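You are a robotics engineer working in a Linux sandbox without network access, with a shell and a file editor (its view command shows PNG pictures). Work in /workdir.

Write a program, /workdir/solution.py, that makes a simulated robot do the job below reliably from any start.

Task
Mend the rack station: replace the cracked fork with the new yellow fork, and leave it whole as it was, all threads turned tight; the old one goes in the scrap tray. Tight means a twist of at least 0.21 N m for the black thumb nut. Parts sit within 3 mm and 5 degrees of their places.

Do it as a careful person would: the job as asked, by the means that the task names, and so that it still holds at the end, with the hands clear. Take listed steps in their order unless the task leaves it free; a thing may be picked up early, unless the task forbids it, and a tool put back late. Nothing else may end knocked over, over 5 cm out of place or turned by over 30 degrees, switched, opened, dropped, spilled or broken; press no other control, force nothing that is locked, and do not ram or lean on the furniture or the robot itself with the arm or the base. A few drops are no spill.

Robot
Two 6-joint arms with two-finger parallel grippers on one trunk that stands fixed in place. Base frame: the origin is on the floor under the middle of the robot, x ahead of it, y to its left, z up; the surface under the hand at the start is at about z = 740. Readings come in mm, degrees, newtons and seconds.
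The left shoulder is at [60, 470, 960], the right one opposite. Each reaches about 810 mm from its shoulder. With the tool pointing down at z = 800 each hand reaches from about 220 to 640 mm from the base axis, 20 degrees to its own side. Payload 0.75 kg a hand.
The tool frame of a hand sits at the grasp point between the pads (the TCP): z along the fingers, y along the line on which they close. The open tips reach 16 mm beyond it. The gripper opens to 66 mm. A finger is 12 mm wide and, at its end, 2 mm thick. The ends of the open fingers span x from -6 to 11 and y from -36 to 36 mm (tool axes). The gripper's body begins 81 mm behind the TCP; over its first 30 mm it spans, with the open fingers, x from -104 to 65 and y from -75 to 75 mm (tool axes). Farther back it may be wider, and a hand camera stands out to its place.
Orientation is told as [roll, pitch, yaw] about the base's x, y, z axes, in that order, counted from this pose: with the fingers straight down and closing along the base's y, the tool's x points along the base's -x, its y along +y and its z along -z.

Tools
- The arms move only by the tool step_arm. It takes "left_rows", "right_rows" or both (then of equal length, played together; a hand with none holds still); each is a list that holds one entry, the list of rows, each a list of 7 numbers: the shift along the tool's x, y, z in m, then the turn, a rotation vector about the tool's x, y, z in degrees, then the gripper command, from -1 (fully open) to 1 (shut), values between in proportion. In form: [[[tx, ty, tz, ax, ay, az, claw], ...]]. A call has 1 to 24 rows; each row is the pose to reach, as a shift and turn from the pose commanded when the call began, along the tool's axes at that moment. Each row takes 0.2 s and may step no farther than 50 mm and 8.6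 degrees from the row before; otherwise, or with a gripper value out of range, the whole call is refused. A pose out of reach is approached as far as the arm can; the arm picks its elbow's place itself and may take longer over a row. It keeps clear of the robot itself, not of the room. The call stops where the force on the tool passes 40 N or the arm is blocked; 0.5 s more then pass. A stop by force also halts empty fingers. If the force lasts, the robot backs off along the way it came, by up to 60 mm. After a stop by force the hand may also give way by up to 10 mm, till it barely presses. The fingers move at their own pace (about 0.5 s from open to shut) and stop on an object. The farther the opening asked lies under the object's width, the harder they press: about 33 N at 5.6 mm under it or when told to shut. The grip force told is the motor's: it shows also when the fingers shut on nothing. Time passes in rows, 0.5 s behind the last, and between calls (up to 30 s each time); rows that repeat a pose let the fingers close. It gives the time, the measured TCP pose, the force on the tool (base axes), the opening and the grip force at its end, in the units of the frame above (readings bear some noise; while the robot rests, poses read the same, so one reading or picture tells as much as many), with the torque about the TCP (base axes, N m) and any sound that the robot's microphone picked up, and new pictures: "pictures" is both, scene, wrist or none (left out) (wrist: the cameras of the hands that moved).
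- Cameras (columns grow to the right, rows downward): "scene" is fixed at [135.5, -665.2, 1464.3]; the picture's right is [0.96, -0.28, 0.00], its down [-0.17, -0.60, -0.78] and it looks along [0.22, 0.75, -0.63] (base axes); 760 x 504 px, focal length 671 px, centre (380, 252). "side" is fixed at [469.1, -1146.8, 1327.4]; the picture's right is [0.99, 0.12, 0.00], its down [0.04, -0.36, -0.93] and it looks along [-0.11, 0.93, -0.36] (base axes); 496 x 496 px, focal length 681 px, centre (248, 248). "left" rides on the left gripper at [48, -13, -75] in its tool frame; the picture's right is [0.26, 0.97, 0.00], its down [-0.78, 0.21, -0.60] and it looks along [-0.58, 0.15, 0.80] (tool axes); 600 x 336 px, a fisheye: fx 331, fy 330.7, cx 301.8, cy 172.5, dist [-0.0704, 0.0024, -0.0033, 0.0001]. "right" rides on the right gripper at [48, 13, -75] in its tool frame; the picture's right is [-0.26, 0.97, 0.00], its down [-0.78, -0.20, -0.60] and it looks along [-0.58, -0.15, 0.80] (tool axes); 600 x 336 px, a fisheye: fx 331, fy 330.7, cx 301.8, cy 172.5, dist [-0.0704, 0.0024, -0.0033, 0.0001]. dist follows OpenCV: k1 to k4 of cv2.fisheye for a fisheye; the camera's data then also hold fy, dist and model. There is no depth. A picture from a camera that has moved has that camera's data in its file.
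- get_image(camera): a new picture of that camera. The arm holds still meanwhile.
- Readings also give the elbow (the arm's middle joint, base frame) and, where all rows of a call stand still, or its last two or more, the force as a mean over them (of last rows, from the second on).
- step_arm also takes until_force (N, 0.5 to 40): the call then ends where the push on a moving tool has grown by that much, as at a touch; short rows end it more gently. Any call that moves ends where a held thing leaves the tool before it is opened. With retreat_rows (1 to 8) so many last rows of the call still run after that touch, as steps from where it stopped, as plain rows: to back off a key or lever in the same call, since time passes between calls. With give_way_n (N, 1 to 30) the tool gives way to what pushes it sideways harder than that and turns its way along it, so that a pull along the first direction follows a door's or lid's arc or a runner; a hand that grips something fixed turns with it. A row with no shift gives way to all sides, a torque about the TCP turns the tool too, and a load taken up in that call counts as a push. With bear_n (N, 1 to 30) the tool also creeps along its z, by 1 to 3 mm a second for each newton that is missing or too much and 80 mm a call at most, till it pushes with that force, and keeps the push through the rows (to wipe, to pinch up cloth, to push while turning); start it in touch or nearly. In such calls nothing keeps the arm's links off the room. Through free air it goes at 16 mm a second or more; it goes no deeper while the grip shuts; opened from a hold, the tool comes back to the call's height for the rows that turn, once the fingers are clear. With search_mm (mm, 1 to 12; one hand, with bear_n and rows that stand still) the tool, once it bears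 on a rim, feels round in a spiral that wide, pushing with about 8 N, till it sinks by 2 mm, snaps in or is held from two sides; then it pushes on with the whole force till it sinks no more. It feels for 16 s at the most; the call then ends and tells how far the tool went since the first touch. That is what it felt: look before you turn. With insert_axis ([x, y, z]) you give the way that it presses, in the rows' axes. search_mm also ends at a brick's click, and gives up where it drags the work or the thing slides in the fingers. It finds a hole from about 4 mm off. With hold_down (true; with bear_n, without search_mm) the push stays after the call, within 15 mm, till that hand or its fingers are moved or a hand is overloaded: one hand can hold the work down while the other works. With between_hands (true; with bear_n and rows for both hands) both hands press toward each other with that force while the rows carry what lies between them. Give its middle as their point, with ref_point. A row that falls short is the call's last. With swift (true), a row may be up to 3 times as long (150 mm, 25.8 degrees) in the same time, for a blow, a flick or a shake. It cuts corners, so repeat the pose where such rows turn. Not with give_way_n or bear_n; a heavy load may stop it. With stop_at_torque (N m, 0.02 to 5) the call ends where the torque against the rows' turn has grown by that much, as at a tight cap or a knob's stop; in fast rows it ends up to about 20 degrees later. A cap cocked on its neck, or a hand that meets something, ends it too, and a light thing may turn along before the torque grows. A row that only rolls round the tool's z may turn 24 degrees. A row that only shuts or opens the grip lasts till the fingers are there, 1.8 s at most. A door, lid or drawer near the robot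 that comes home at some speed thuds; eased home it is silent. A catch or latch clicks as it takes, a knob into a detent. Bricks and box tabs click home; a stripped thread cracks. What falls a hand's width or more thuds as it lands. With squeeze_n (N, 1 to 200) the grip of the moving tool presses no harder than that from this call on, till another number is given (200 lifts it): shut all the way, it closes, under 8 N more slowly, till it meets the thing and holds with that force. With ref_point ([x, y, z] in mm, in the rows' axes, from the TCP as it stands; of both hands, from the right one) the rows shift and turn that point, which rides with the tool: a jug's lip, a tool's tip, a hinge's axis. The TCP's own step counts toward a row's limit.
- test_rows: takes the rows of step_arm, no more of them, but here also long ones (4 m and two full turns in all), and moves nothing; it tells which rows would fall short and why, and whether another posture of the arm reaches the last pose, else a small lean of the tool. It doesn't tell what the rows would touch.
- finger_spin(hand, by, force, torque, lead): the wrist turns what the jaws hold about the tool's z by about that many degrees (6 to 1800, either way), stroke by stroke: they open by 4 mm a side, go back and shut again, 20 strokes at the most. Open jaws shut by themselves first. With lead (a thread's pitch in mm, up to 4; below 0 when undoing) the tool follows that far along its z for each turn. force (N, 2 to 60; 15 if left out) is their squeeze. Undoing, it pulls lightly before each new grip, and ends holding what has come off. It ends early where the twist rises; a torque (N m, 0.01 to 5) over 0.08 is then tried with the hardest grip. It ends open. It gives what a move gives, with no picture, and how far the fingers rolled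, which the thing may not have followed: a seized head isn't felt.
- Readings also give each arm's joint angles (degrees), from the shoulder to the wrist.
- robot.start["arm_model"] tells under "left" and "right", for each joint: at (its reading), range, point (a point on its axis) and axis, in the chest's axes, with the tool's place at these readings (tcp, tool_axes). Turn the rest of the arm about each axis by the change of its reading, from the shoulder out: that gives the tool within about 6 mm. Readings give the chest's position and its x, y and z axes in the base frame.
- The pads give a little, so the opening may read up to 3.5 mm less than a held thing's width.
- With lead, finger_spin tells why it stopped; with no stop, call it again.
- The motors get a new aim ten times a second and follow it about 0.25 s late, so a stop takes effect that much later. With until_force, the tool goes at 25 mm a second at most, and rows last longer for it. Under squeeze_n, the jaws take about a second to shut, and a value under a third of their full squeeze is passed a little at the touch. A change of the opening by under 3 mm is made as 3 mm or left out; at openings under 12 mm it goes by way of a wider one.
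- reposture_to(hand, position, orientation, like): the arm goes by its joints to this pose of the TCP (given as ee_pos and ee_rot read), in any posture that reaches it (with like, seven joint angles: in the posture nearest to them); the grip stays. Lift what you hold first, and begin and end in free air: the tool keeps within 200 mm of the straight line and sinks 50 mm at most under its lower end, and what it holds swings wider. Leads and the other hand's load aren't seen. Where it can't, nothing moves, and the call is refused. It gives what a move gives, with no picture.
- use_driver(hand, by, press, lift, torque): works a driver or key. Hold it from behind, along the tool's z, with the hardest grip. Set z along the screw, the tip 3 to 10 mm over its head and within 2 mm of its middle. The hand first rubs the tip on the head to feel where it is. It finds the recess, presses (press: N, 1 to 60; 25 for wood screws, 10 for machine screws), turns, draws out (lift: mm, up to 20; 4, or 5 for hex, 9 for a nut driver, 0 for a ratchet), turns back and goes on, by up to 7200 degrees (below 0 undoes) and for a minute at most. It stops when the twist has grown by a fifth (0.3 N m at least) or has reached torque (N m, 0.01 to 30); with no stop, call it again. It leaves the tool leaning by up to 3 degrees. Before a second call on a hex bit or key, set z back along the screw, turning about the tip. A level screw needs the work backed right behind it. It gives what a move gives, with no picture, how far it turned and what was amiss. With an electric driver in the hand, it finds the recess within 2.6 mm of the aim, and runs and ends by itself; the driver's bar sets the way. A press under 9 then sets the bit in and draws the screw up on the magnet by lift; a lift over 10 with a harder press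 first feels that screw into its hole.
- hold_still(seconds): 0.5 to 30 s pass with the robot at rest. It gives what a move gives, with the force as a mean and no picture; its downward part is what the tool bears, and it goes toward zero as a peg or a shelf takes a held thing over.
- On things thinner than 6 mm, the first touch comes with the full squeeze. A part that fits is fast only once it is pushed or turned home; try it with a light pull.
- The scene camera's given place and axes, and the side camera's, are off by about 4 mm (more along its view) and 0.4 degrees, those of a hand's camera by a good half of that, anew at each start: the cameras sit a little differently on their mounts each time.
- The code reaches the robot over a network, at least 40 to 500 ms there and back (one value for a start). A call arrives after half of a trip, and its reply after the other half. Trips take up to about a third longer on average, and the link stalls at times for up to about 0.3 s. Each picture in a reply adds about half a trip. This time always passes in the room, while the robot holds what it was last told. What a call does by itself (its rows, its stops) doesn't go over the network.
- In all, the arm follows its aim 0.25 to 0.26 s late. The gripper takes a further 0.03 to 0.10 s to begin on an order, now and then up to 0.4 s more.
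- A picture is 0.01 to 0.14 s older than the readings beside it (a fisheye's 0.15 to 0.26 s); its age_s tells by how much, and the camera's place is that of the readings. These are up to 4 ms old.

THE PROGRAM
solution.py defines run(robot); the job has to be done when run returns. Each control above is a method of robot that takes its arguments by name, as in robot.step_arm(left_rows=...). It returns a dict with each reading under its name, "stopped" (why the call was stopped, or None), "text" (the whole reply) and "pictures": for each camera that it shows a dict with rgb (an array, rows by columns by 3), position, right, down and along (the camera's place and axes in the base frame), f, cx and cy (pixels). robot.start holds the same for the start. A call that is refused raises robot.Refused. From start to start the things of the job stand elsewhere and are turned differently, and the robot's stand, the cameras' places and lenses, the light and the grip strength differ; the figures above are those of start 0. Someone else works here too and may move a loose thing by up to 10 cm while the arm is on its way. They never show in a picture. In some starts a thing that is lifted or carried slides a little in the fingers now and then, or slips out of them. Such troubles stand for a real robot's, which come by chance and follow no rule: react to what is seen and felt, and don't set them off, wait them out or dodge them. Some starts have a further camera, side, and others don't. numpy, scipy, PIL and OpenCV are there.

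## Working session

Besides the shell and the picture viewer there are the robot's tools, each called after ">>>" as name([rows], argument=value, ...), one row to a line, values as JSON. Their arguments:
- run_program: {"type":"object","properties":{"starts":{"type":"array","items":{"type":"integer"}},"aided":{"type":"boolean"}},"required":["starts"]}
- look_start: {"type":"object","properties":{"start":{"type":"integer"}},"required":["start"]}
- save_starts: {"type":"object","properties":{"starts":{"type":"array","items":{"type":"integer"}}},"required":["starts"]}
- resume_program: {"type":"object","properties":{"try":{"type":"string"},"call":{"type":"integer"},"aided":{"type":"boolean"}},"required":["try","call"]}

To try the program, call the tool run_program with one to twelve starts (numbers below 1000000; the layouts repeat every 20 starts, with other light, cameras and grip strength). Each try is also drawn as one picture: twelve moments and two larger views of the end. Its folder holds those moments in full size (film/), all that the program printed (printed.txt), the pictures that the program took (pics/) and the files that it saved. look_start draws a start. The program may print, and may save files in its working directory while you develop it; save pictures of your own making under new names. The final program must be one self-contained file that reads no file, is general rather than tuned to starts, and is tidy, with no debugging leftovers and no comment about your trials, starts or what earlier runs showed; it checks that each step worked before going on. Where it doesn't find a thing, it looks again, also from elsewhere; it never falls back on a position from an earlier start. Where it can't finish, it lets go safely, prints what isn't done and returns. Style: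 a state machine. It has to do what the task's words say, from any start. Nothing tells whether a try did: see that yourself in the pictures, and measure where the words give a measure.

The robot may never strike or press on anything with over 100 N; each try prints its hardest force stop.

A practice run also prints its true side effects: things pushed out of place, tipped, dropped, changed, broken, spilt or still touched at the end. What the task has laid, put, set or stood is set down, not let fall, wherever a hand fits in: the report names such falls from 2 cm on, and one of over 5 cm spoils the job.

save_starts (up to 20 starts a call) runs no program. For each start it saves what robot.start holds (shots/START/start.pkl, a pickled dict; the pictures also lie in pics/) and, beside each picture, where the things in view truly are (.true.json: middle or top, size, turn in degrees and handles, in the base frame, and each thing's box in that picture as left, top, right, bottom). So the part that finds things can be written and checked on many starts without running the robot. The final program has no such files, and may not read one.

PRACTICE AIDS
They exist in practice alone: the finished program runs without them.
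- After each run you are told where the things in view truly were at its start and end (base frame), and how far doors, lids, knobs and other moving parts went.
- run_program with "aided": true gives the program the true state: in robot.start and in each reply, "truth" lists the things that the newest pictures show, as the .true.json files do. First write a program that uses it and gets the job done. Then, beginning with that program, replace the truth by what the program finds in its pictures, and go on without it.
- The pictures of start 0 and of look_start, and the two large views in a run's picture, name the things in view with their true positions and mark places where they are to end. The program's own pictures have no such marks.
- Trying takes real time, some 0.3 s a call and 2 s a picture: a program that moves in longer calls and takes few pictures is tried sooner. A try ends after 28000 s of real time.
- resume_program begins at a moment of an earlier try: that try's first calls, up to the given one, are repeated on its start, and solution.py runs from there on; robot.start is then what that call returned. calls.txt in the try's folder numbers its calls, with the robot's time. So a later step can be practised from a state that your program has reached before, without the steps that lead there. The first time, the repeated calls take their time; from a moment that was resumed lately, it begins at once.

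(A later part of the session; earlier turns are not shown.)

View /workdir/v/b.png

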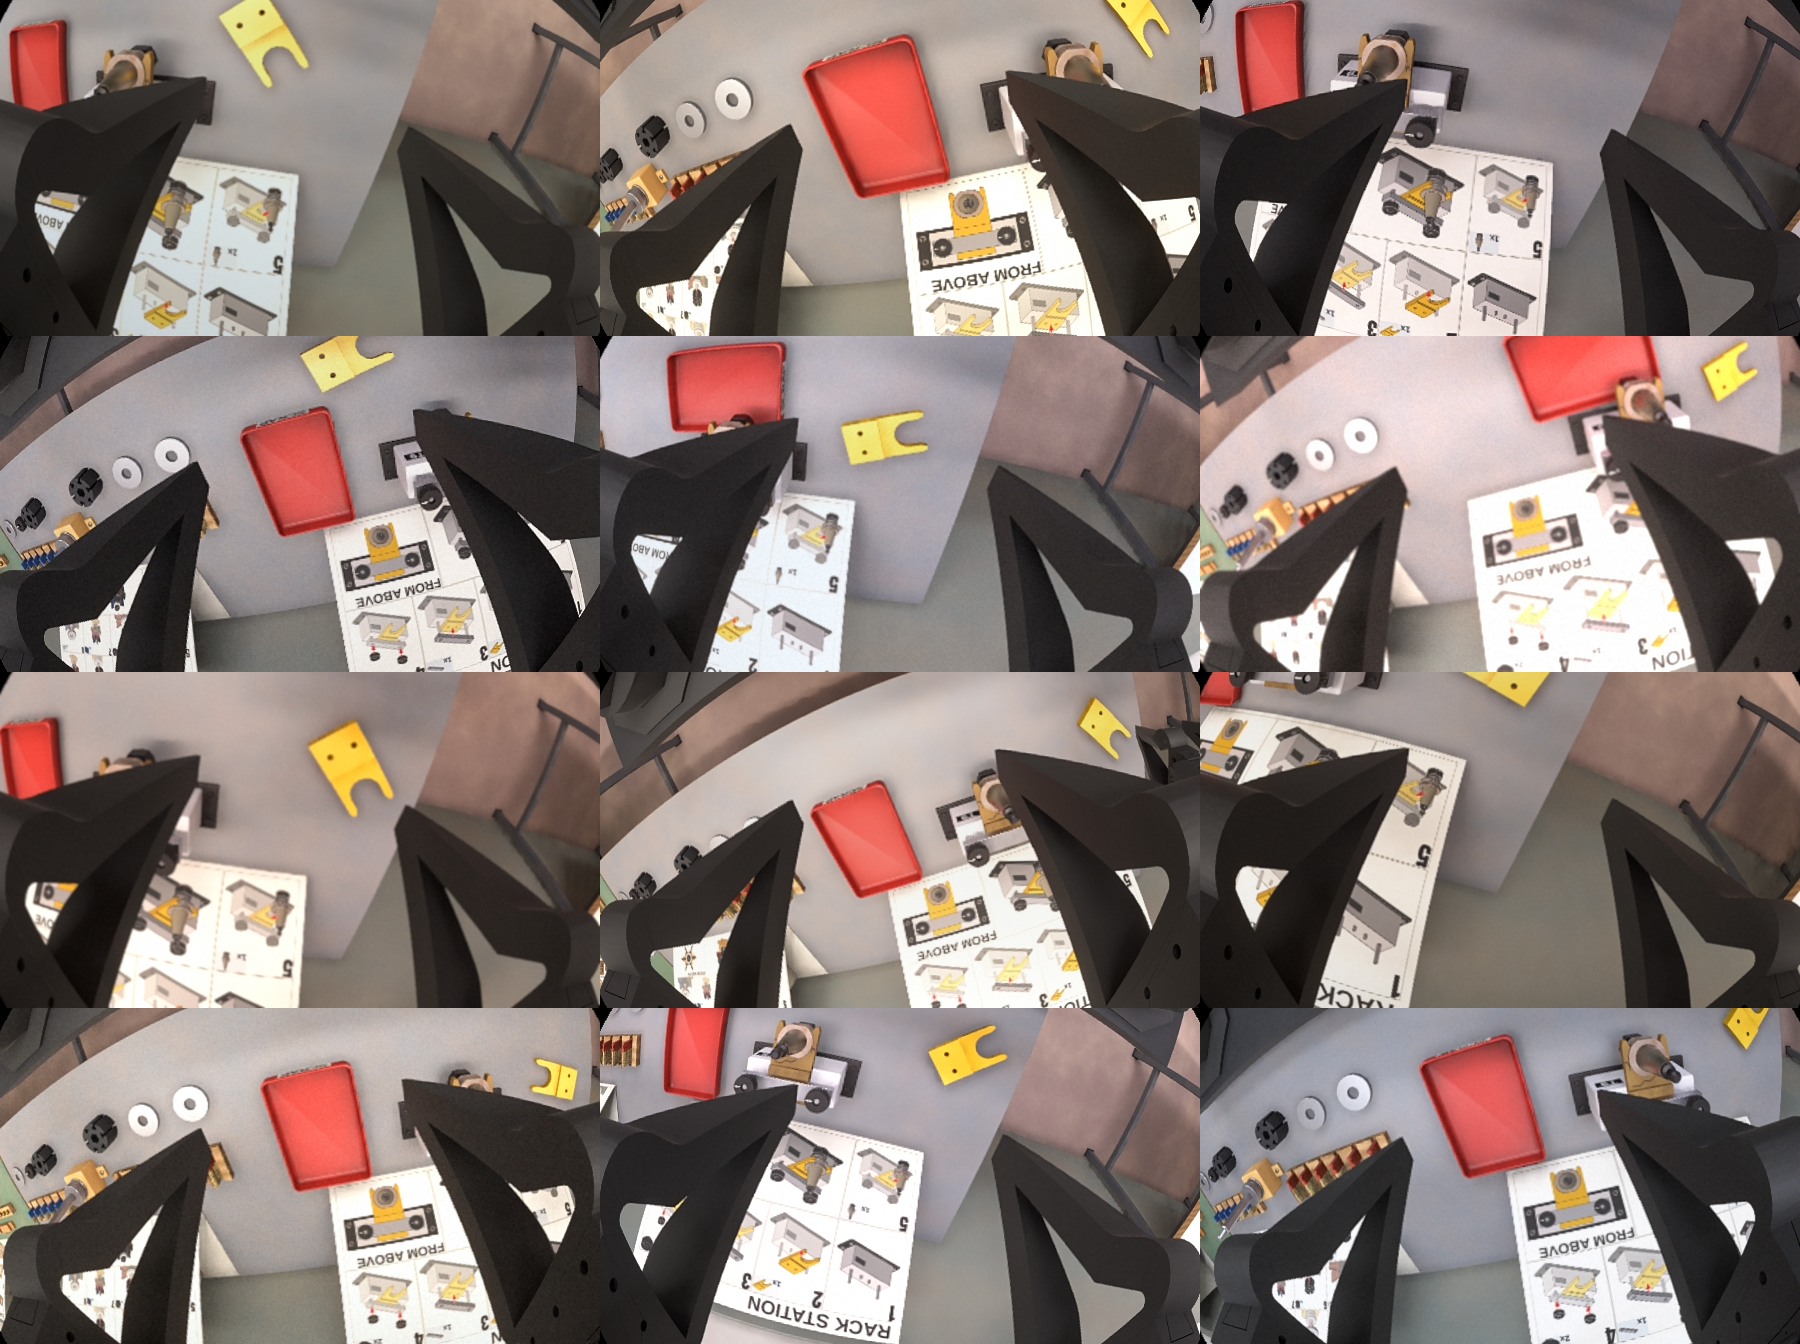

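```bash
mkdir -p /workdir/dev; cd /workdir; cat > dev/base0.py <<'E'
import numpy as np, pickle, cv2
from scipy.spatial.transform import Rotation as Rot
R0=np.diag([-1.,1.,-1.])
def rpy(r,p,y): return Rot.from_euler('xyz',[r,p,y],degrees=True).as_matrix()@R0
def rv(R): return Rot.from_matrix(R).as_rotvec(degrees=True)
def vr(v): return Rot.from_rotvec(v,degrees=True).as_matrix()
LOG=[]
class Bot:
    def __init__(s,robot):
        s.r=robot; s.last=robot.start; s.cmd={}; s.claw={}
        for h in ('left','right'):
            s.cmd[h]=s.pose(h); s.claw[h]=-1 if s.last[h+'_finger_gap']>60 else 1
    def pose(s,h):
        return np.array(s.last[h+'_ee_pos'],float), rpy(*s.last[h+'_ee_rot'])
    def note(s,tag,h,res):
        s.last=res
        LOG.append((tag,h,{k:(v[0].copy(),v[1].copy()) for k,v in s.cmd.items()},res))
        p,R=s.pose(h); cp,cR=s.cmd[h]
        print(tag,h,'t%.1f'%res['time_s'],'pos',res[h+'_ee_pos'],'rot',res[h+'_ee_rot'],'err',np.round(p-cp,1),np.round(rv(R@cR.T),1),'F',res[h+'_ft_force'],'gap',res[h+'_finger_gap'],res[h+'_finger_force'],res['stopped'] or '')
    def go(s,h,p=None,R=None,claw=None,step=25,astep=6,hold=0,tag='go',**kw):
        cp,cR=s.cmd[h]
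        p=cp if p is None else np.array(p,float); R=cR if R is None else R
        if claw is not None: s.claw[h]=claw
        d=cR.T@(p-cp); a=rv(cR.T@R)
        n=int(max(1,np.ceil(np.linalg.norm(d)/step),np.ceil(np.linalg.norm(a)/astep)))
        if n+hold>24:
            k={x:y for x,y in kw.items() if x!='pictures'}
            s.go(h,(cp+p)/2,cR@vr(a/2),None,step,astep,0,tag,**k)
            return s.go(h,p,R,None,step,astep,hold,tag,**kw)
        rows=[[*map(float,d*min(1,(i+1)/n)/1000),*map(float,a*min(1,(i+1)/n)),float(s.claw[h])] for i in range(n+hold)]
        res=s.r.step_arm(**{h+'_rows':[rows]},**kw)
        s.cmd[h]=(p,R); s.note(tag,h,res); return res
    def pic(s,h,tag='pic'):
        res=s.r.get_image(camera=h)
        LOG.append((tag,h,{k:(v[0].copy(),v[1].copy()) for k,v in s.cmd.items()},res)); return res
def save(): pickle.dump(LOG,open('log.pkl','wb'))
E
cat dev/base0.py > solution.py; cat >> solution.py <<'E'
def run(robot):
    b=Bot(robot)
    try:
        b.go('left',[280,250,1060],rpy(0,0,0))
        V=[([380,-50,990],(0,0,0)),([380,-30,940],(0,0,0)),([400,-50,920],(0,0,0)),([400,-70,920],(0,0,45)),([430,-80,920],(0,0,80)),([440,-70,890],(0,0,45)),([400,-70,930],(0,0,0)),
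           ([330,-40,900],(0,0,0)),([320,-30,850],(0,-20,0)),([320,-30,810],(0,-40,0)),([320,-60,930],(0,0,0)),([450,-60,940],(5,15,0))]
        for p,o in V:
            r=b.go('right',p,rpy(*o),hold=2,pictures='wrist')
        print(r['text']); print(list(r))
        r=b.pic('right'); print(list(r))
        b.go('right',[300,-250,1050],rpy(0,0,0))
        V=[([380,40,990],(0,0,0)),([380,20,940],(0,0,0)),([400,50,920],(0,0,-45)),([430,70,920],(0,0,-80)),([330,110,900],(0,0,0)),([320,100,820],(0,0,0)),([320,100,820],(0,0,-44))]
        for p,o in V:
            r=b.go('left',p,rpy(*o),hold=2,pictures='wrist')
        for d in (1,2,3,4,6,8,6,4,3,2,1,0,-2):
            b.go('left',[320+d,100+d,820+d],tag='small')
    finally: save()
E
```

```text
(no output)
```

>>> run_program(starts=[0], aided=true)

```text
start 0: the program ran to its end; ended at 69 s after 35 calls; force stops 0; side effects: none; picture: runs/002_start0/film.png
truly, at the start (base frame, mm): yellow fork middle [335.0, 98.0, 747.0], turned 46.0 degrees; clamp bar middle [455.0, -10.0, 830.0], turned -90.0 degrees; empty tool holder middle [395.0, -10.0, 831.0], turned -90.0 degrees; black thumb nut middle [455.0, 38.0, 845.0], turned -90.0 degrees; black thumb nut middle [455.0, -58.0, 845.0], turned -90.0 degrees; cracked fork middle [425.0, -10.0, 817.0], turned -90.0 degrees; fork scrap top [440.0, -210.0, 744.0], turned -90.0 degrees; scrap tray middle [440.0, -210.0, 752.0], turned -90.0 degrees; flange disc middle [355.0, -380.0, 744.0], turned -90.0 degrees; long sanding strip middle [460.0, -380.0, 763.0], turned 0.0 degrees; rack station leaflet middle [637.0, -10.0, 873.0], turned -90.0 degrees; long sanding strip middle [460.0, -418.0, 763.0], turned 0.0 degrees
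truly, at the end (base frame, mm): yellow fork middle [335.0, 98.0, 747.0], turned 46.0 degrees; clamp bar middle [455.0, -10.0, 830.0], turned -90.0 degrees; empty tool holder middle [395.0, -10.0, 831.0], turned -90.0 degrees; black thumb nut middle [455.0, 38.0, 845.0], turned -90.0 degrees; black thumb nut middle [455.0, -58.0, 845.0], turned -90.0 degrees; cracked fork middle [425.0, -10.0, 817.0], turned -90.0 degrees; fork scrap top [440.0, -210.0, 744.0], turned -90.0 degrees; rack station leaflet middle [637.0, -10.0, 873.0], turned -90.0 degrees; flange disc middle [355.0, -380.0, 744.0], turned -90.0 degrees; scrap tray middle [440.0, -210.0, 752.0], turned -90.0 degrees; long sanding strip middle [460.0, -380.0, 763.0], turned 0.0 degrees; long sanding strip middle [460.0, -418.0, 763.0], turned 0.0 degrees; flange disc middle [355.0, -470.0, 744.0], turned -90.0 degrees; long sanding strip middle [460.0, -456.0, 763.0], turned 0.0 degrees; long sanding strip middle [460.0, -494.0, 763.0], turned 0.0 degrees; long strip rack middle [460.0, -475.0, 747.0], turned -90.0 degrees
, 0.0] err [2.9 0.8 5.3] [-0.8 -0.3 -0. ] F [1.3, -0.5, 0.9] gap 66.0 0.0 
go left t43.2 pos [397.8, 46.9, 911.0] rot [-0.1, 0.8, -44.8] err [-2.2 -3.1 -9. ] [0.5 0.6 0.2] F [3.3, -5.5, 0.3] gap 66.0 0.1 
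go left t45.8 pos [426.0, 68.7, 917.3] rot [-0.4, 0.2, -79.8] err [-4.  -1.3 -2.7] [0.1 0.4 0.2] F [-2.2, 2.8, -1.2] gap 66.0 0.0 
go left t50.0 pos [332.7, 110.4, 895.6] rot [0.2, 0.5, 0.0] err [ 2.7  0.4 -4.4] [ 0.2  0.5 -0. ] F [1.9, -2.4, -1.3] gap 66.0 0.2 
go left t52.1 pos [324.0, 98.4, 826.7] rot [-0.7, -0.3, 0.1] err [ 4.  -1.6  6.7] [-0.7 -0.3  0.1] F [1.4, -0.5, 1.7] gap 66.0 0.1 
go left t55.1 pos [322.8, 98.7, 824.0] rot [-0.3, -0.4, -43.3] err [ 2.8 -1.3  4. ] [-0.5 -0.1  0.7] F [-0.3, 1.1, 0.1] gap 66.0 0.0 
small left t56.3 pos [322.4, 99.0, 823.8] rot [-0.3, -0.3, -43.5] err [ 1.4 -2.   2.8] [-0.4 -0.   0.5] F [-0.9, 1.4, -0.2] gap 66.0 0.1 
small left t57.3 pos [322.0, 99.5, 823.8] rot [-0.2, -0.2, -43.7] err [ 0.  -2.5  1.8] [-0.3 -0.   0.3] F [0.3, 0.7, -0.4] gap 66.0 0.0 
small left t58.3 pos [321.8, 99.9, 823.8] rot [-0.2, 0.0, -43.9] err [-1.2 -3.1  0.8] [-0.1  0.1  0.1] F [-0.5, -0.4, -0.4] gap 66.0 0.0 
small left t59.3 pos [322.3, 100.9, 823.8] rot [-0.2, 0.1, -43.9] err [-1.7 -3.1 -0.2] [-0.1  0.2  0.1] F [-0.8, -0.5, 0.3] gap 66.0 0.0 
small left t60.4 pos [324.8, 103.6, 823.9] rot [-0.2, 0.3, -43.9] err [-1.2 -2.4 -2.1] [0.1 0.4 0.1] F [0.8, -1.3, -1.6] gap 66.0 0.1 
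small left t61.4 pos [325.4, 105.6, 823.2] rot [-0.1, 0.5, -43.9] err [-2.6 -2.4 -4.8] [0.3 0.4 0.1] F [1.3, -2.5, -1.2] gap 66.0 0.0 
small left t62.4 pos [325.7, 105.3, 823.3] rot [-0.1, 0.3, -43.9] err [-0.3 -0.7 -2.7] [0.1 0.3 0.1] F [1.6, -3.3, -0.6] gap 66.0 0.0 
small left t63.4 pos [325.9, 105.1, 823.3] rot [-0.1, 0.2, -43.8] err [ 1.9  1.1 -0.7] [0.1 0.2 0.2] F [-0.2, 0.2, 0.3] gap 66.0 0.1 
small left t64.4 pos [324.9, 103.5, 823.3] rot [-0.2, 0.1, -43.8] err [1.9 0.5 0.3] [-0.1  0.2  0.2] F [0.8, -0.8, -0.3] gap 66.0 0.1 
small left t65.4 pos [324.8, 102.7, 823.3] rot [-0.2, -0.1, -43.8] err [2.8 0.7 1.3] [-0.2  0.1  0.2] F [0.5, 0.9, 0.6] gap 66.0 0.0 
small left t66.4 pos [323.7, 101.4, 823.2] rot [-0.2, -0.2, -43.8] err [2.7 0.4 2.2] [-0.3 -0.   0.2] F [0.6, 2.1, -0.3] gap 66.0 0.1 
small left t67.4 pos [322.4, 100.1, 823.2] rot [-0.2, -0.3, -43.8] err [2.4 0.1 3.2] [-0.4 -0.1  0.2] F [0.4, -1.4, 0.9] gap 66.0 0.0 
small left t68.5 pos [320.7, 97.9, 822.3] rot [-0.2, -0.5, -43.8] err [ 2.7 -0.1  4.3] [-0.5 -0.2  0.2] F [-0.3, 1.5, 0.8] gap 66.0 0.0
```

```bash
cd /workdir; ls runs/002_start0 runs/002_start0/pics | head -40 | tr '\n' ' '; head -c 3500 runs/002_start0/printed.txt; cat > dev/mont.py <<'E'
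import sys,glob
from PIL import Image, ImageDraw
def mont(files,out,cols=3,scale=1,crop=None):
    ims=[Image.open(f).convert('RGB') if isinstance(f,str) else Image.fromarray(f) for f in files]
    if crop: ims=[i.crop(crop) for i in ims]
    if scale!=1: ims=[i.resize((int(i.width*scale),int(i.height*scale)),Image.BICUBIC) for i in ims]
    w=max(i.width for i in ims);h=max(i.height for i in ims)
    W=Image.new('RGB',(w*cols,h*((len(ims)+cols-1)//cols)))
    for k,i in enumerate(ims):
        ImageDraw.Draw(i).text((4,h-14),files[k].split('/')[-1] if isinstance(files[k],str) else str(k),fill=(0,255,0))
        W.paste(i,((k%cols)*w,(k//cols)*h))
    W.save(out)
if __name__=='__main__':
    mont(sys.argv[3:],'/workdir/v/m.png',int(sys.argv[1]),float(sys.argv[2]))
E
python3 dev/mont.py 3 1 $(ls runs/002_start0/pics/*right.png | head -13 | tail -12)
```

```text
runs/002_start0: calls.txt film film.png log.pkl pics printed.txt solution.py  runs/002_start0/pics: 000_left.json 000_left.png 000_right.json 000_right.png 000_scene.json 000_scene.png 000_side.json 000_side.png 002_right.json 002_right.png 003_right.json 003_right.png 005_right.json 005_right.png 006_right.json 006_right.png 007_right.json 007_right.png 009_right.json 009_right.png 010_right.json 010_right.png 012_right.json 012_right.png 013_right.json 013_right.png 014_right.json 014_right.png 016_right.json 016_right.png go left t2.1 pos [280.2, 248.0, 1058.2] rot [0.0, 0.3, 0.1] err [ 0.2 -2.  -1.8] [-0.   0.3  0.1] F [1.5, -1.2, 0.8] gap 66.0 0.1 
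go right t4.9 pos [381.3, -51.8, 991.2] rot [-0.3, 0.3, -0.1] err [ 1.3 -1.8  1.2] [-0.3  0.3 -0.1] F [-2.7, -4.7, -1.3] gap 66.0 0.2 
go right t6.9 pos [382.4, -30.2, 945.1] rot [0.2, -0.1, -0.1] err [ 2.4 -0.2  5.1] [ 0.2 -0.1 -0.1] F [0.7, 0.4, 1.4] gap 66.0 0.0 
go right t8.6 pos [400.1, -48.8, 917.5] rot [-0.4, 0.3, -0.2] err [ 0.1  1.2 -2.5] [-0.4  0.3 -0.2] F [3.1, 3.5, 1.5] gap 66.0 0.0 
go right t11.6 pos [398.4, -67.8, 910.0] rot [-0.2, 1.1, 45.0] err [ -1.6   2.2 -10. ] [-0.9  0.6  0. ] F [2.2, 2.5, 0.0] gap 66.0 0.1 
go right t14.2 pos [427.7, -79.0, 920.0] rot [0.3, 0.0, 80.1] err [-2.3  1.   0. ] [0.1 0.3 0.1] F [-4.3, -3.8, -0.2] gap 66.0 0.1 
go right t16.8 pos [436.8, -70.2, 890.2] rot [0.0, 0.6, 45.5] err [-3.2 -0.2  0.2] [-0.4  0.4  0.5] F [-3.5, -3.0, 0.5] gap 66.0 0.0 
go right t19.8 pos [401.5, -71.1, 920.0] rot [-0.8, 0.7, 0.0] err [  1.5  -1.1 -10. ] [-0.8  0.7  0. ] F [3.9, 3.2, -0.4] gap 66.0 0.1 
go right t21.9 pos [331.5, -40.6, 891.9] rot [-1.0, 0.4, 0.1] err [ 1.5 -0.6 -8.1] [-1.   0.4  0.1] F [2.8, 3.4, 0.0] gap 66.0 0.2 
go right t24.1 pos [322.2, -29.9, 845.1] rot [-0.6, -19.8, 0.2] err [ 2.2  0.1 -4.9] [-0.6  0.2 -0. ] F [2.0, 3.5, 0.2] gap 66.0 0.1 
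go right t26.3 pos [322.6, -27.7, 815.1] rot [0.5, -40.1, -0.5] err [2.6 2.3 5.1] [ 0.4 -0.1 -0.2] F [-0.2, 0.3, 1.2] gap 66.0 0.0 
go right t29.0 pos [318.4, -60.7, 920.5] rot [-1.2, 0.4, 0.0] err [-1.6 -0.7 -9.5] [-1.2  0.4  0. ] F [0.0, -0.5, -1.5] gap 66.0 0.1 
go right t31.3 pos [437.0, -60.8, 937.5] rot [4.1, 14.1, -0.1] err [-13.   -0.8  -2.5] [-0.9 -0.9  0.1] F [-2.2, -2.5, 0.2] gap 66.0 0.2 
time_s: 31.3
left_ee_pos: [279.5, 250.0, 1057.1]
left_ee_rot: [-0.4, 0.0, 0.1]
left_ft_force: [1.3, -0.6, -0.2]
left_torque: [0.0, 0.0, 0.02]
left_finger_gap: 66.0
left_finger_force: 0.1
left_joint angles: [44.8, -9.3, 0.0, 101.0, 0.4, 88.1, 44.9]
left_elbow: [67.0, 463.1, 1266.0]
right_ee_pos: [437.0, -60.8, 937.5]
right_ee_rot: [4.1, 14.1, -0.1]
right_ft_force: [-2.2, -2.5, 0.2]
right_torque: [0.01, -0.06, -0.02]
right_finger_gap: 66.0
right_finger_force: 0.2
right_joint angles: [42.9, 59.7, 0.0, 16.7, 13.5, 110.7, 47.4]
right_elbow: [272.1, -273.0, 1060.0]
right hand out of reach, approached as far as the arm can: row 6 (row 6: the arm is stretched; short by 12.0 mm and 1.0 degrees)
right joints allow a turn about the tool's z of: [120.0, -220.0]
chest position: [-0.1, -0.1, 960.0]
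chest axes: [[1.0, 0.0, 0.0], [0.0, 1.0, 0.0], [0.0, 0.0, 1.0]]
['stopped', 'text', 'time_s', 'left_ee_pos', 'left_ee_rot', 'left_ft_force', 'left_torque', 'left_finger_gap', 'left_finger_force', 'left_joint angles', 'left_elbow', 'right_ee_pos', 'right_ee_rot', 'right_ft_force', 'right_torque', 'right_finger_gap', 'right_finger_force', 'right_joint angles', 'right_elbow', 'right hand out of reach, approached as far as the arm can', "right joints allow a turn about the tool's z of", 'chest position', 'chest axes', 'truth', 'pictures']
['stopped', 'text', 'taken', 'truth', 'pictures']
go right t35.1 pos [288.0, -249.2, 1045.5] rot [-0.3, -1.2, -0.1] err [-12.    0.8  -4.5] [-0.3 -1.2 -0.1] F [2.2, 1.5, 0.4] gap 66.0 0.0 
go left t38.3 pos [381.9, 43.1, 990.3] rot [-0.2, 0.1, 0.0] err [1.9 3.1 0.3] [-0.2  0.1  0. ] F [-2.4, 5.0, -1.2] gap 66.0 0.0 
go left t40.3 pos [382.9, 20.8, 945.3] rot [-0.8, -0.3, 0.0] err [2.9 0.8 5.3] [-0.8 -0.3 -0. ] F [1.3, -0.
```

View /workdir/v/m.png

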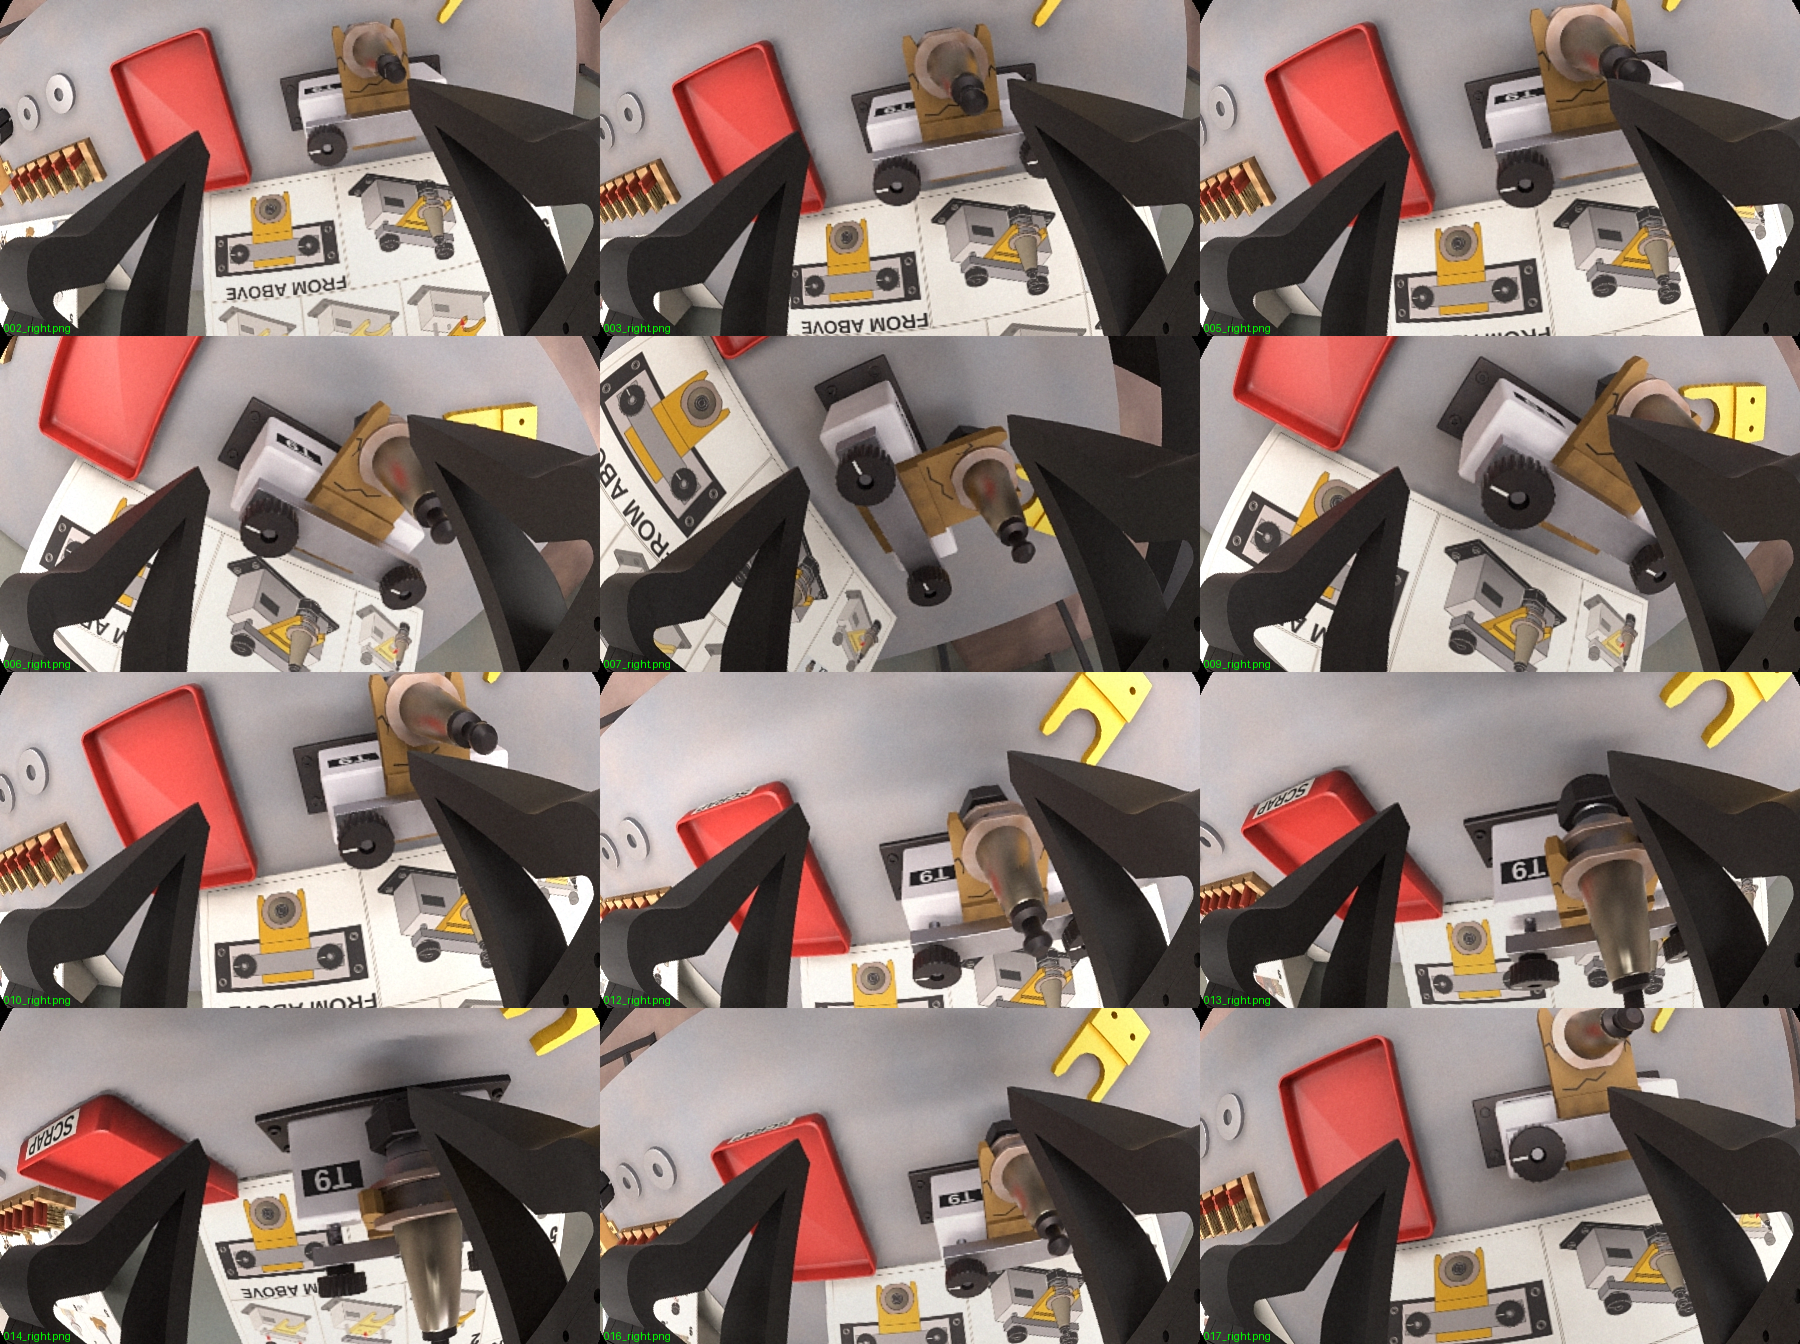

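```bash
cd /workdir; python3 -c "
from PIL import Image
P='runs/002_start0/pics/'
W=Image.new('RGB',(1800,1500))
for k,(n,b) in enumerate([('014_right',(240,60,540,336)),('013_right',(240,70,540,336)),('007_right',(190,10,490,260)),('003_right',(200,0,500,250))]):
    i=Image.open(P+n+'.png').crop(b); i=i.resize((i.width*3,i.height*3),Image.BICUBIC).point(lambda v:255*(v/255)**0.7); W.paste(i,((k%2)*900,(k//2)*800))
W.save('v/a.png')
"; python3 dev/mont.py 3 1 $(ls runs/002_start0/pics/*left.png | tail -6)
```

```text
(no output)
```

View /workdir/v/a.png

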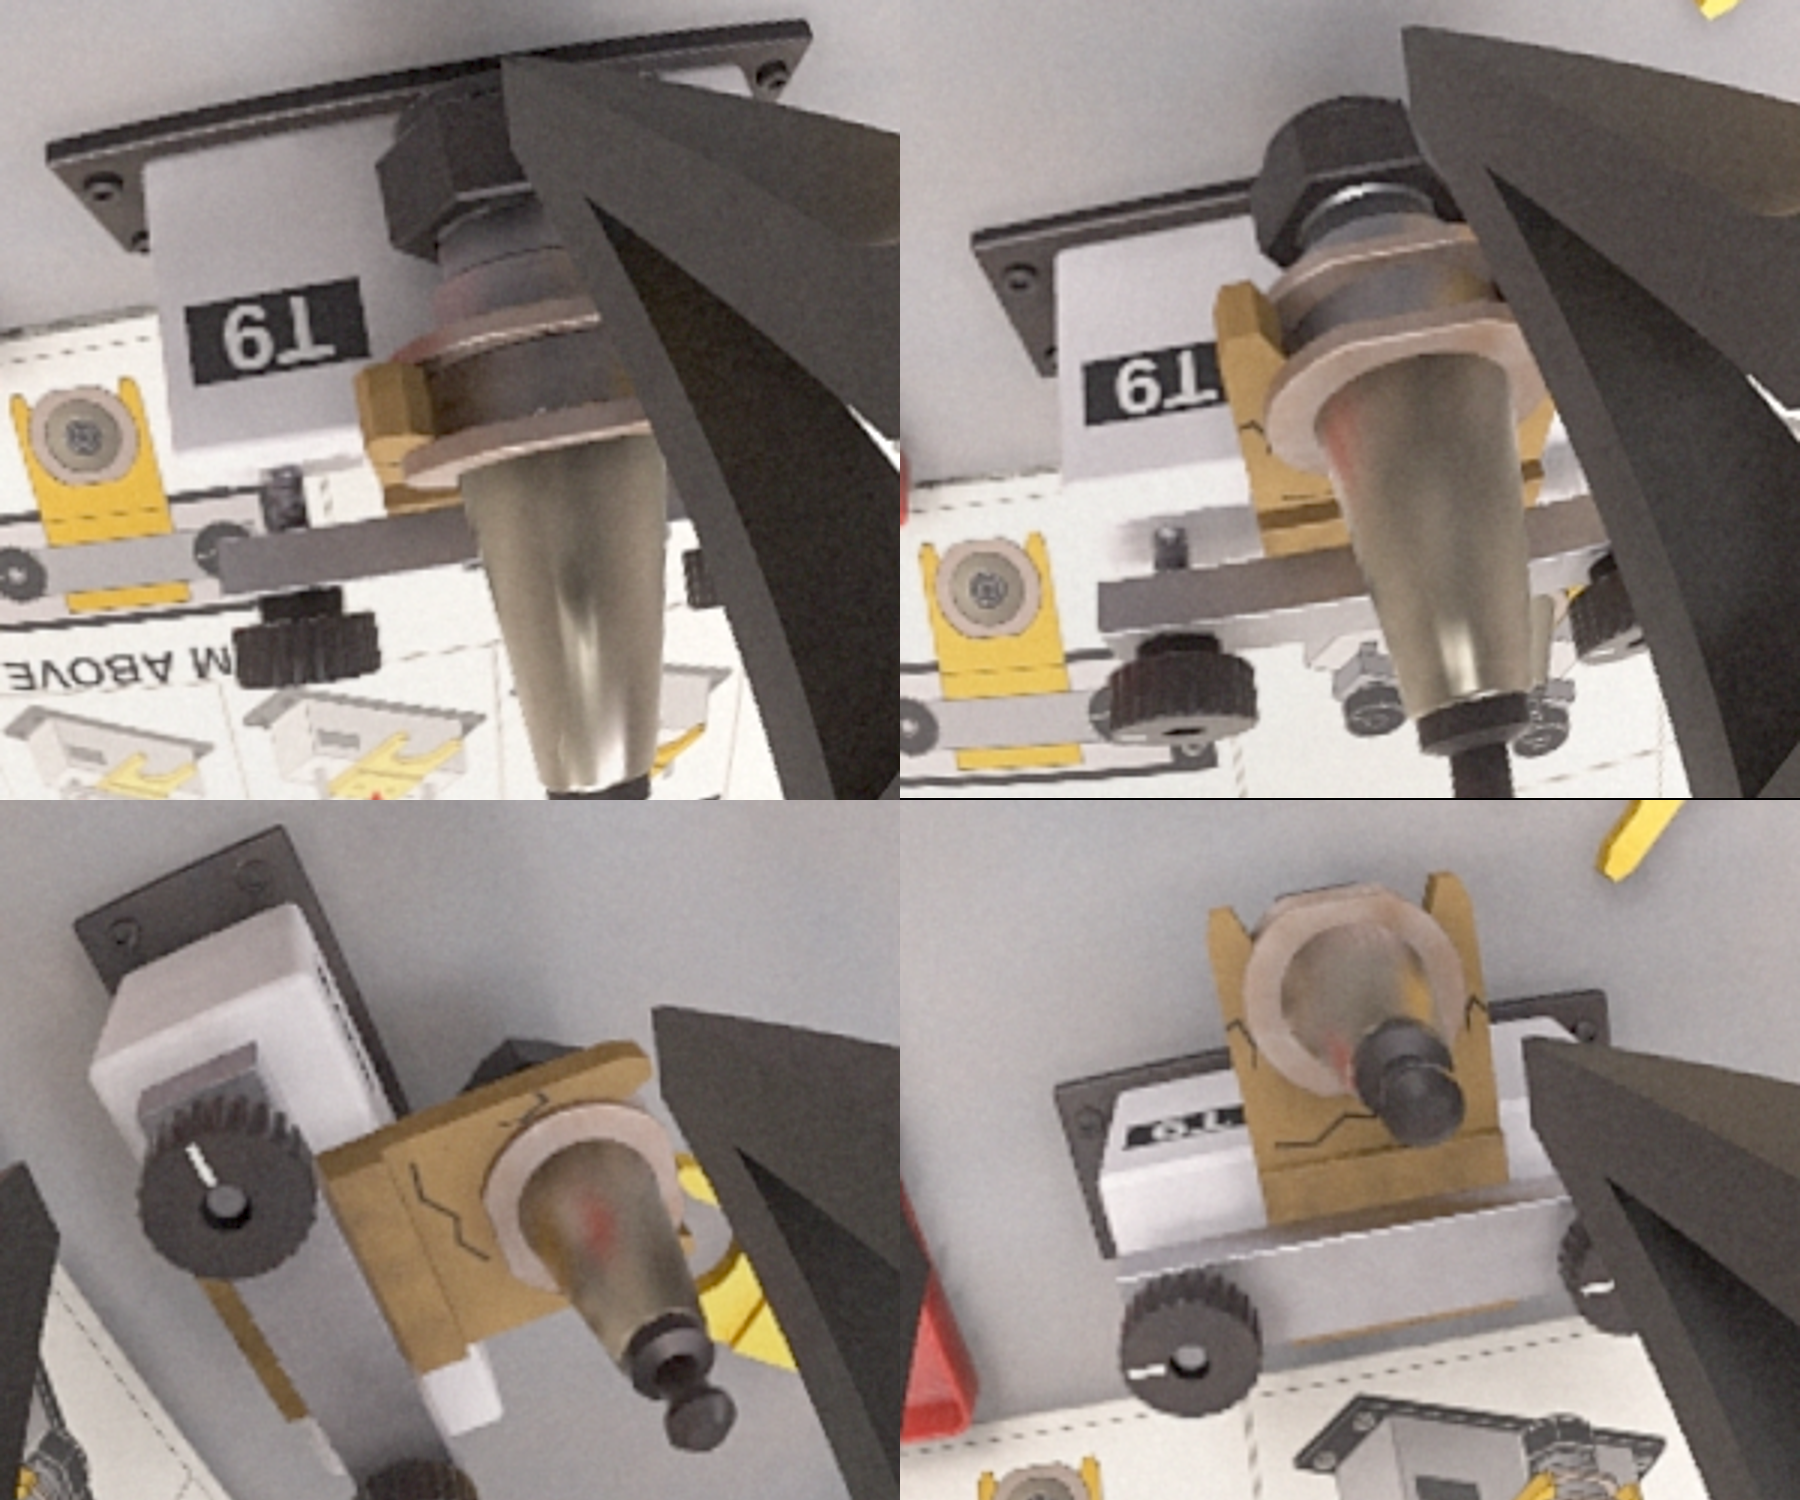

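View /workdir/v/m.png

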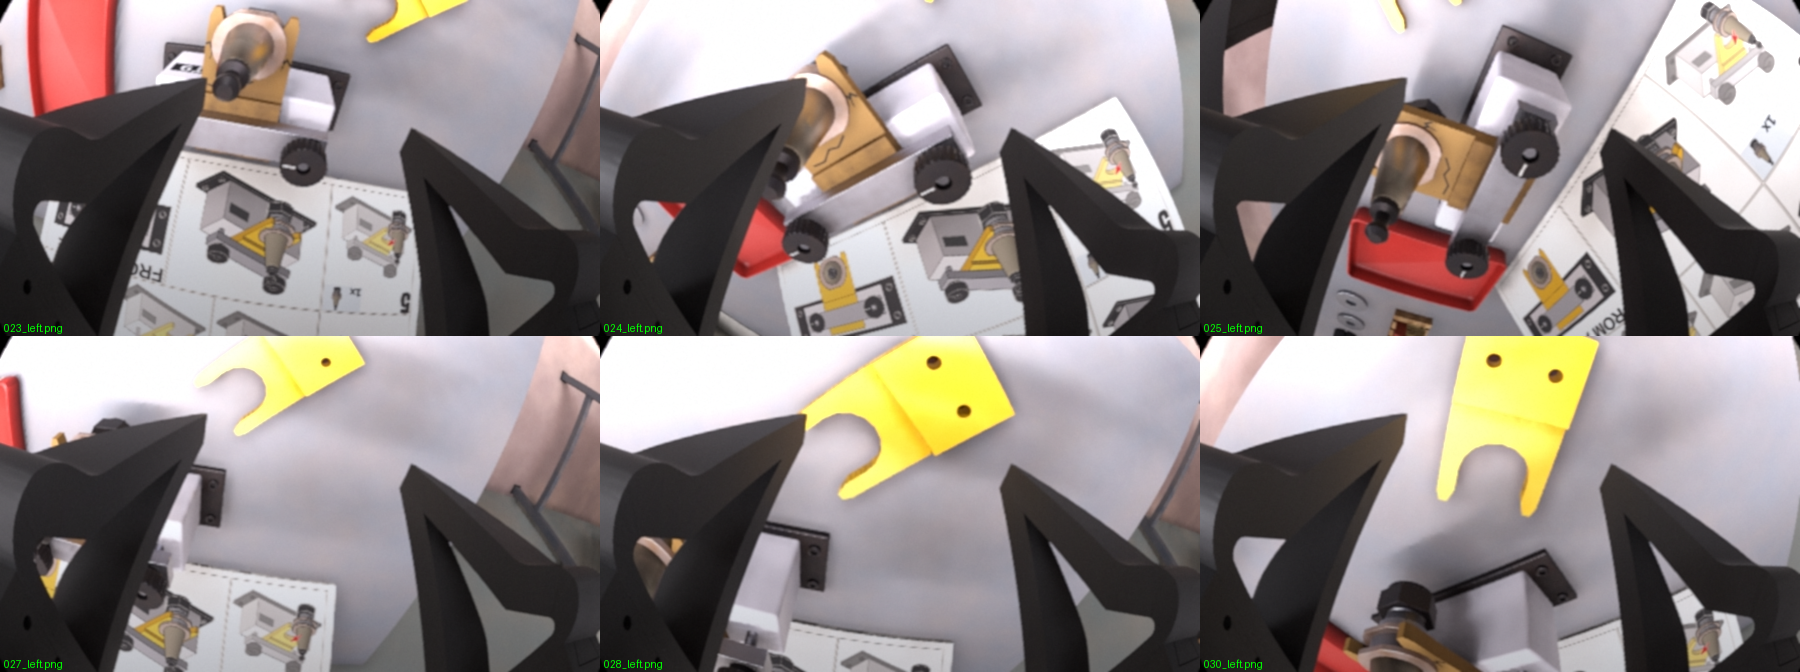

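```bash
cd /workdir; cat > dev/vis0.py <<'E'
import numpy as np, cv2, pickle
from scipy.spatial.transform import Rotation as Rot
from scipy.optimize import least_squares
def campose(p):
    R=np.array([p['right'],p['down'],p['along']],float).T
    u,_,v=np.linalg.svd(R)
    return u@v,np.array(p['position'],float)
def proj(p,Pc):
    Pc=np.atleast_2d(Pc)
    if p.get('model')=='fisheye':
        r=np.hypot(Pc[:,0],Pc[:,1])+1e-12; t=np.arctan2(r,Pc[:,2]); k=p['dist']; t2=t*t
        s=t*(1+t2*(k[0]+t2*(k[1]+t2*(k[2]+t2*k[3]))))/r
        return np.c_[p['cx']+p['f']*s*Pc[:,0],p['cy']+p['fy']*s*Pc[:,1]]
    return np.c_[p['cx']+p['f']*Pc[:,0]/Pc[:,2],p['cy']+p['f']*Pc[:,1]/Pc[:,2]]
def ray(p,uv):
    uv=np.atleast_2d(uv).astype(float)
    x=(uv[:,0]-p['cx'])/p['f']; y=(uv[:,1]-p['cy'])/p.get('fy',p['f'])
    if p.get('model')!='fisheye':
        d=np.c_[x,y,np.ones(len(x))]; return d/np.linalg.norm(d,axis=1)[:,None]
    td=np.hypot(x,y)+1e-12; t=td.copy(); k=p['dist']
    for _ in range(12):
        t2=t*t; t=td/(1+t2*(k[0]+t2*(k[1]+t2*(k[2]+t2*k[3]))))
    return np.c_[np.sin(t)*x/td,np.sin(t)*y/td,np.cos(t)]
def load(run):
    L=pickle.load(open(run+'/log.pkl','rb'))
    return L,[(h,p,e) for e in L for h,p in (e[3].get('pictures') or {}).items()]
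E
cat > dev/ba0.py <<'E'
import sys; sys.path.insert(0,'dev')
from vis0 import *
L,P=load('runs/002_start0')
# picks in the 3x zoomed montage
def px(k,x,y):
    o={9:(240,60,0,0),8:(240,70,900,0),4:(190,10,0,800),1:(200,0,900,800)}[k]
    return ((x-o[2]+.5)/3+o[0]-.5,(y-o[3]+.5)/3+o[1]-.5)
names=dict(px=28,py=85,pz=6,bx=22,by=65,fz=80,sx=-30,nz=115)
def pts(d):
    return {9:[((-d['px'],-d['py'],0),(47,144)),((-d['px'],-d['py'],d['pz']),(48,164)),((-d['px'],d['py'],0),(807,19)),((-d['px'],d['py'],d['pz']),(812,42)),((-12,-62,84),(217,541)),((-12,-62,96),(221,592)),((-d['bx'],-d['by'],d['pz']),(143,166)),((-d['bx'],-d['by'],70),(172,452))],
    8:[((-d['px'],-d['py'],0),(970,233)),((-d['px'],-d['py'],d['pz']),(972,252)),((d['px'],-d['py'],d['pz']),(1042,377)),((-12,-62,84),(1097,584)),((-12,-62,96),(1099,632)),((0,-48,115),(1183,731)),((-d['bx'],-d['by'],d['pz']),(1056,254)),((-d['bx'],-d['by'],70),(1062,482)),((d['sx'],-28,84),(1260,530))],
    4:[((-d['px'],-d['py'],0),(283,824)),((d['px'],-d['py'],0),(74,920)),((-12,-62,84),(253,1042)),((12,-62,84),(139,1092)),((0,-48,115),(228,1207)),((22,28,84),(294,1421)),((d['sx'],28,84),(468,1354)),((d['sx'],-28,84),(384,1152))],
    1:[((-d['px'],-d['py'],0),(1055,1084)),((-d['px'],d['py'],0),(1604,989)),((d['px'],-d['py'],d['pz']),(1103,1258)),((-12,-62,96),(1117,1281)),((0,-48,115),(1190,1361)),((d['sx'],-28,84),(1257,1183)),((d['sx'],28,84),(1503,1141)),((22,28,84),(1516,1303))]}
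ks=[9,8,4,1]; O=np.array([455,-10,740.])
def f(x):
    d=dict(zip(names,x[24:])); r=[]
    for i,k in enumerate(ks):
        p=P[k][1]; R,t=campose(p); R=Rot.from_rotvec(x[6*i:6*i+3],degrees=True).as_matrix()@R; t=t+x[6*i+3:6*i+6]
        for X,uv in pts(d)[k]:
            r+=list(proj(p,(np.array(X)+O-t)@R)[0]-px(k,*uv))
    return np.r_[r,(x[24:]-list(names.values()))*.01]
s=least_squares(f,np.r_[np.zeros(24),list(names.values())],loss='soft_l1')
print(np.round(s.x[:24].reshape(4,6),1),dict(zip(names,np.round(s.x[24:],1))),np.round(s.fun,1))
def tri(obs):
    A=np.zeros((3,3));b=np.zeros(3)
    for k,uv in obs:
        i=ks.index(k);p=P[k][1]; R,t=campose(p); R=Rot.from_rotvec(s.x[6*i:6*i+3],degrees=True).as_matrix()@R; t=t+s.x[6*i+3:6*i+6]
        d=R@ray(p,px(k,*uv))[0]; M=np.eye(3)-np.outer(d,d); A+=M;b+=M@t
    return np.round(np.linalg.solve(A,b)-O,1)
def onx(k,uv,ax,val):
    i=ks.index(k);p=P[k][1]; R,t=campose(p); R=Rot.from_rotvec(s.x[6*i:6*i+3],degrees=True).as_matrix()@R; t=t+s.x[6*i+3:6*i+6]-O
    d=R@ray(p,px(k,*uv))[0]; return np.round(t+d*(val-t[ax])/d[ax],1)
print('label',[onx(9,u,0,-s.x[27]) for u in [(185,308),(357,278),(369,358),(192,385)]])
print('nut',[onx(9,u,0,0) for u in [(260,598),(341,590),(233,630),(376,613),(238,683),(381,675),(264,500),(303,495)]])
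print('holder',[onx(9,u,0,-60) for u in [(463,478),(540,790),(648,785),(403,470),(392,362),(440,260),(378,165),(388,245),(400,110),(430,410)]])
print('holder',[onx(8,u,0,-60) for u in [(1420,715),(1526,705),(1420,735),(1451,770),(1511,770),(1317,410)]])
print('tips',[onx(9,u,0,-82) for u in [(370,365),(395,362),(372,437),(398,436)]])
E
python3 dev/ba0.py
```

```text
[[ -3.1   7.2  -1.5  17.8 -18.9  11.9]
 [ -2.1   4.4  -0.3   8.5 -12.5   0. ]
 [  0.9   4.1   1.4   6.5  -8.7   1.2]
 [  0.1   3.6   2.6   2.5  -9.    2.1]] {'px': np.float64(29.7), 'py': np.float64(86.2), 'pz': np.float64(6.1), 'bx': np.float64(23.4), 'by': np.float64(66.6), 'fz': np.float64(80.0), 'sx': np.float64(-23.4), 'nz': np.float64(115.0)} [ 0.2 -0.4  0.1  0.9 -1.4  0.1  0.4 -0.3 -0.5 -2.1  0.2  1.   0.8 -1.6
 -0.2  1.5  0.5 -0.4 -0.6 -0.3 -0.1  2.5  0.1 -2.1  0.   0.1  0.5 -0.9
  0.4 -0.5 -0.9  4.6 -0.2  0.8 -1.5 -0.5  0.5  0.2  0.6 -0.8  0.9 -0.
 -0.4  0.  -0.5 -0.1  0.9 -0.  -1.1  2.6 -0.  -0.   0.1 -0.2  0.1  0.1
  0.4 -0.3  0.   0.7  0.3 -0.4 -0.3 -0.6 -0.6  1.1  0.   0.   0.   0.
  0.   0.   0.1  0. ]
label [array([-23.4, -61.2,  40.9]), array([-23.4, -27.2,  41. ]), array([-23.4, -27.4,  57.3]), array([-23.4, -61.3,  56.8])]
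nut [array([  0. , -56.6,  96.4]), array([  0. , -40.1,  97. ]), array([  0. , -62.8, 102.3]), array([  0. , -33.6, 102.7]), array([  0. , -62.8, 113.5]), array([  0. , -34. , 115.5]), array([  0. , -53.6,  76.2]), array([  0. , -45.4,  76.4])]
holder [array([-60. , -16. ,  89.3]), array([-60. , -10.5, 135.7]), array([-60. ,   5.2, 138.5]), array([-60. , -24.4,  86.6]), array([-60. , -23.5,  70.5]), array([-60. , -13.5,  55.8]), array([-60. , -20. ,  37.8]), array([-60. , -21. ,  51.9]), array([-60. , -14.5,  28.3]), array([-60. , -19.2,  78.6])]
holder [array([-60. ,  -6.7, 132.1]), array([-60. ,   8.2, 134. ]), array([-60. ,  -7.1, 135. ]), array([-60. ,  -3.5, 140.9]), array([-60. ,   4.8, 142.8]), array([-60. , -14.8,  81.2])]
tips [array([-82. , -26.4,  77.4]), array([-82. , -23.2,  77.5]), array([-82. , -27.5,  86.4]), array([-82. , -24.3,  86.8])]
```

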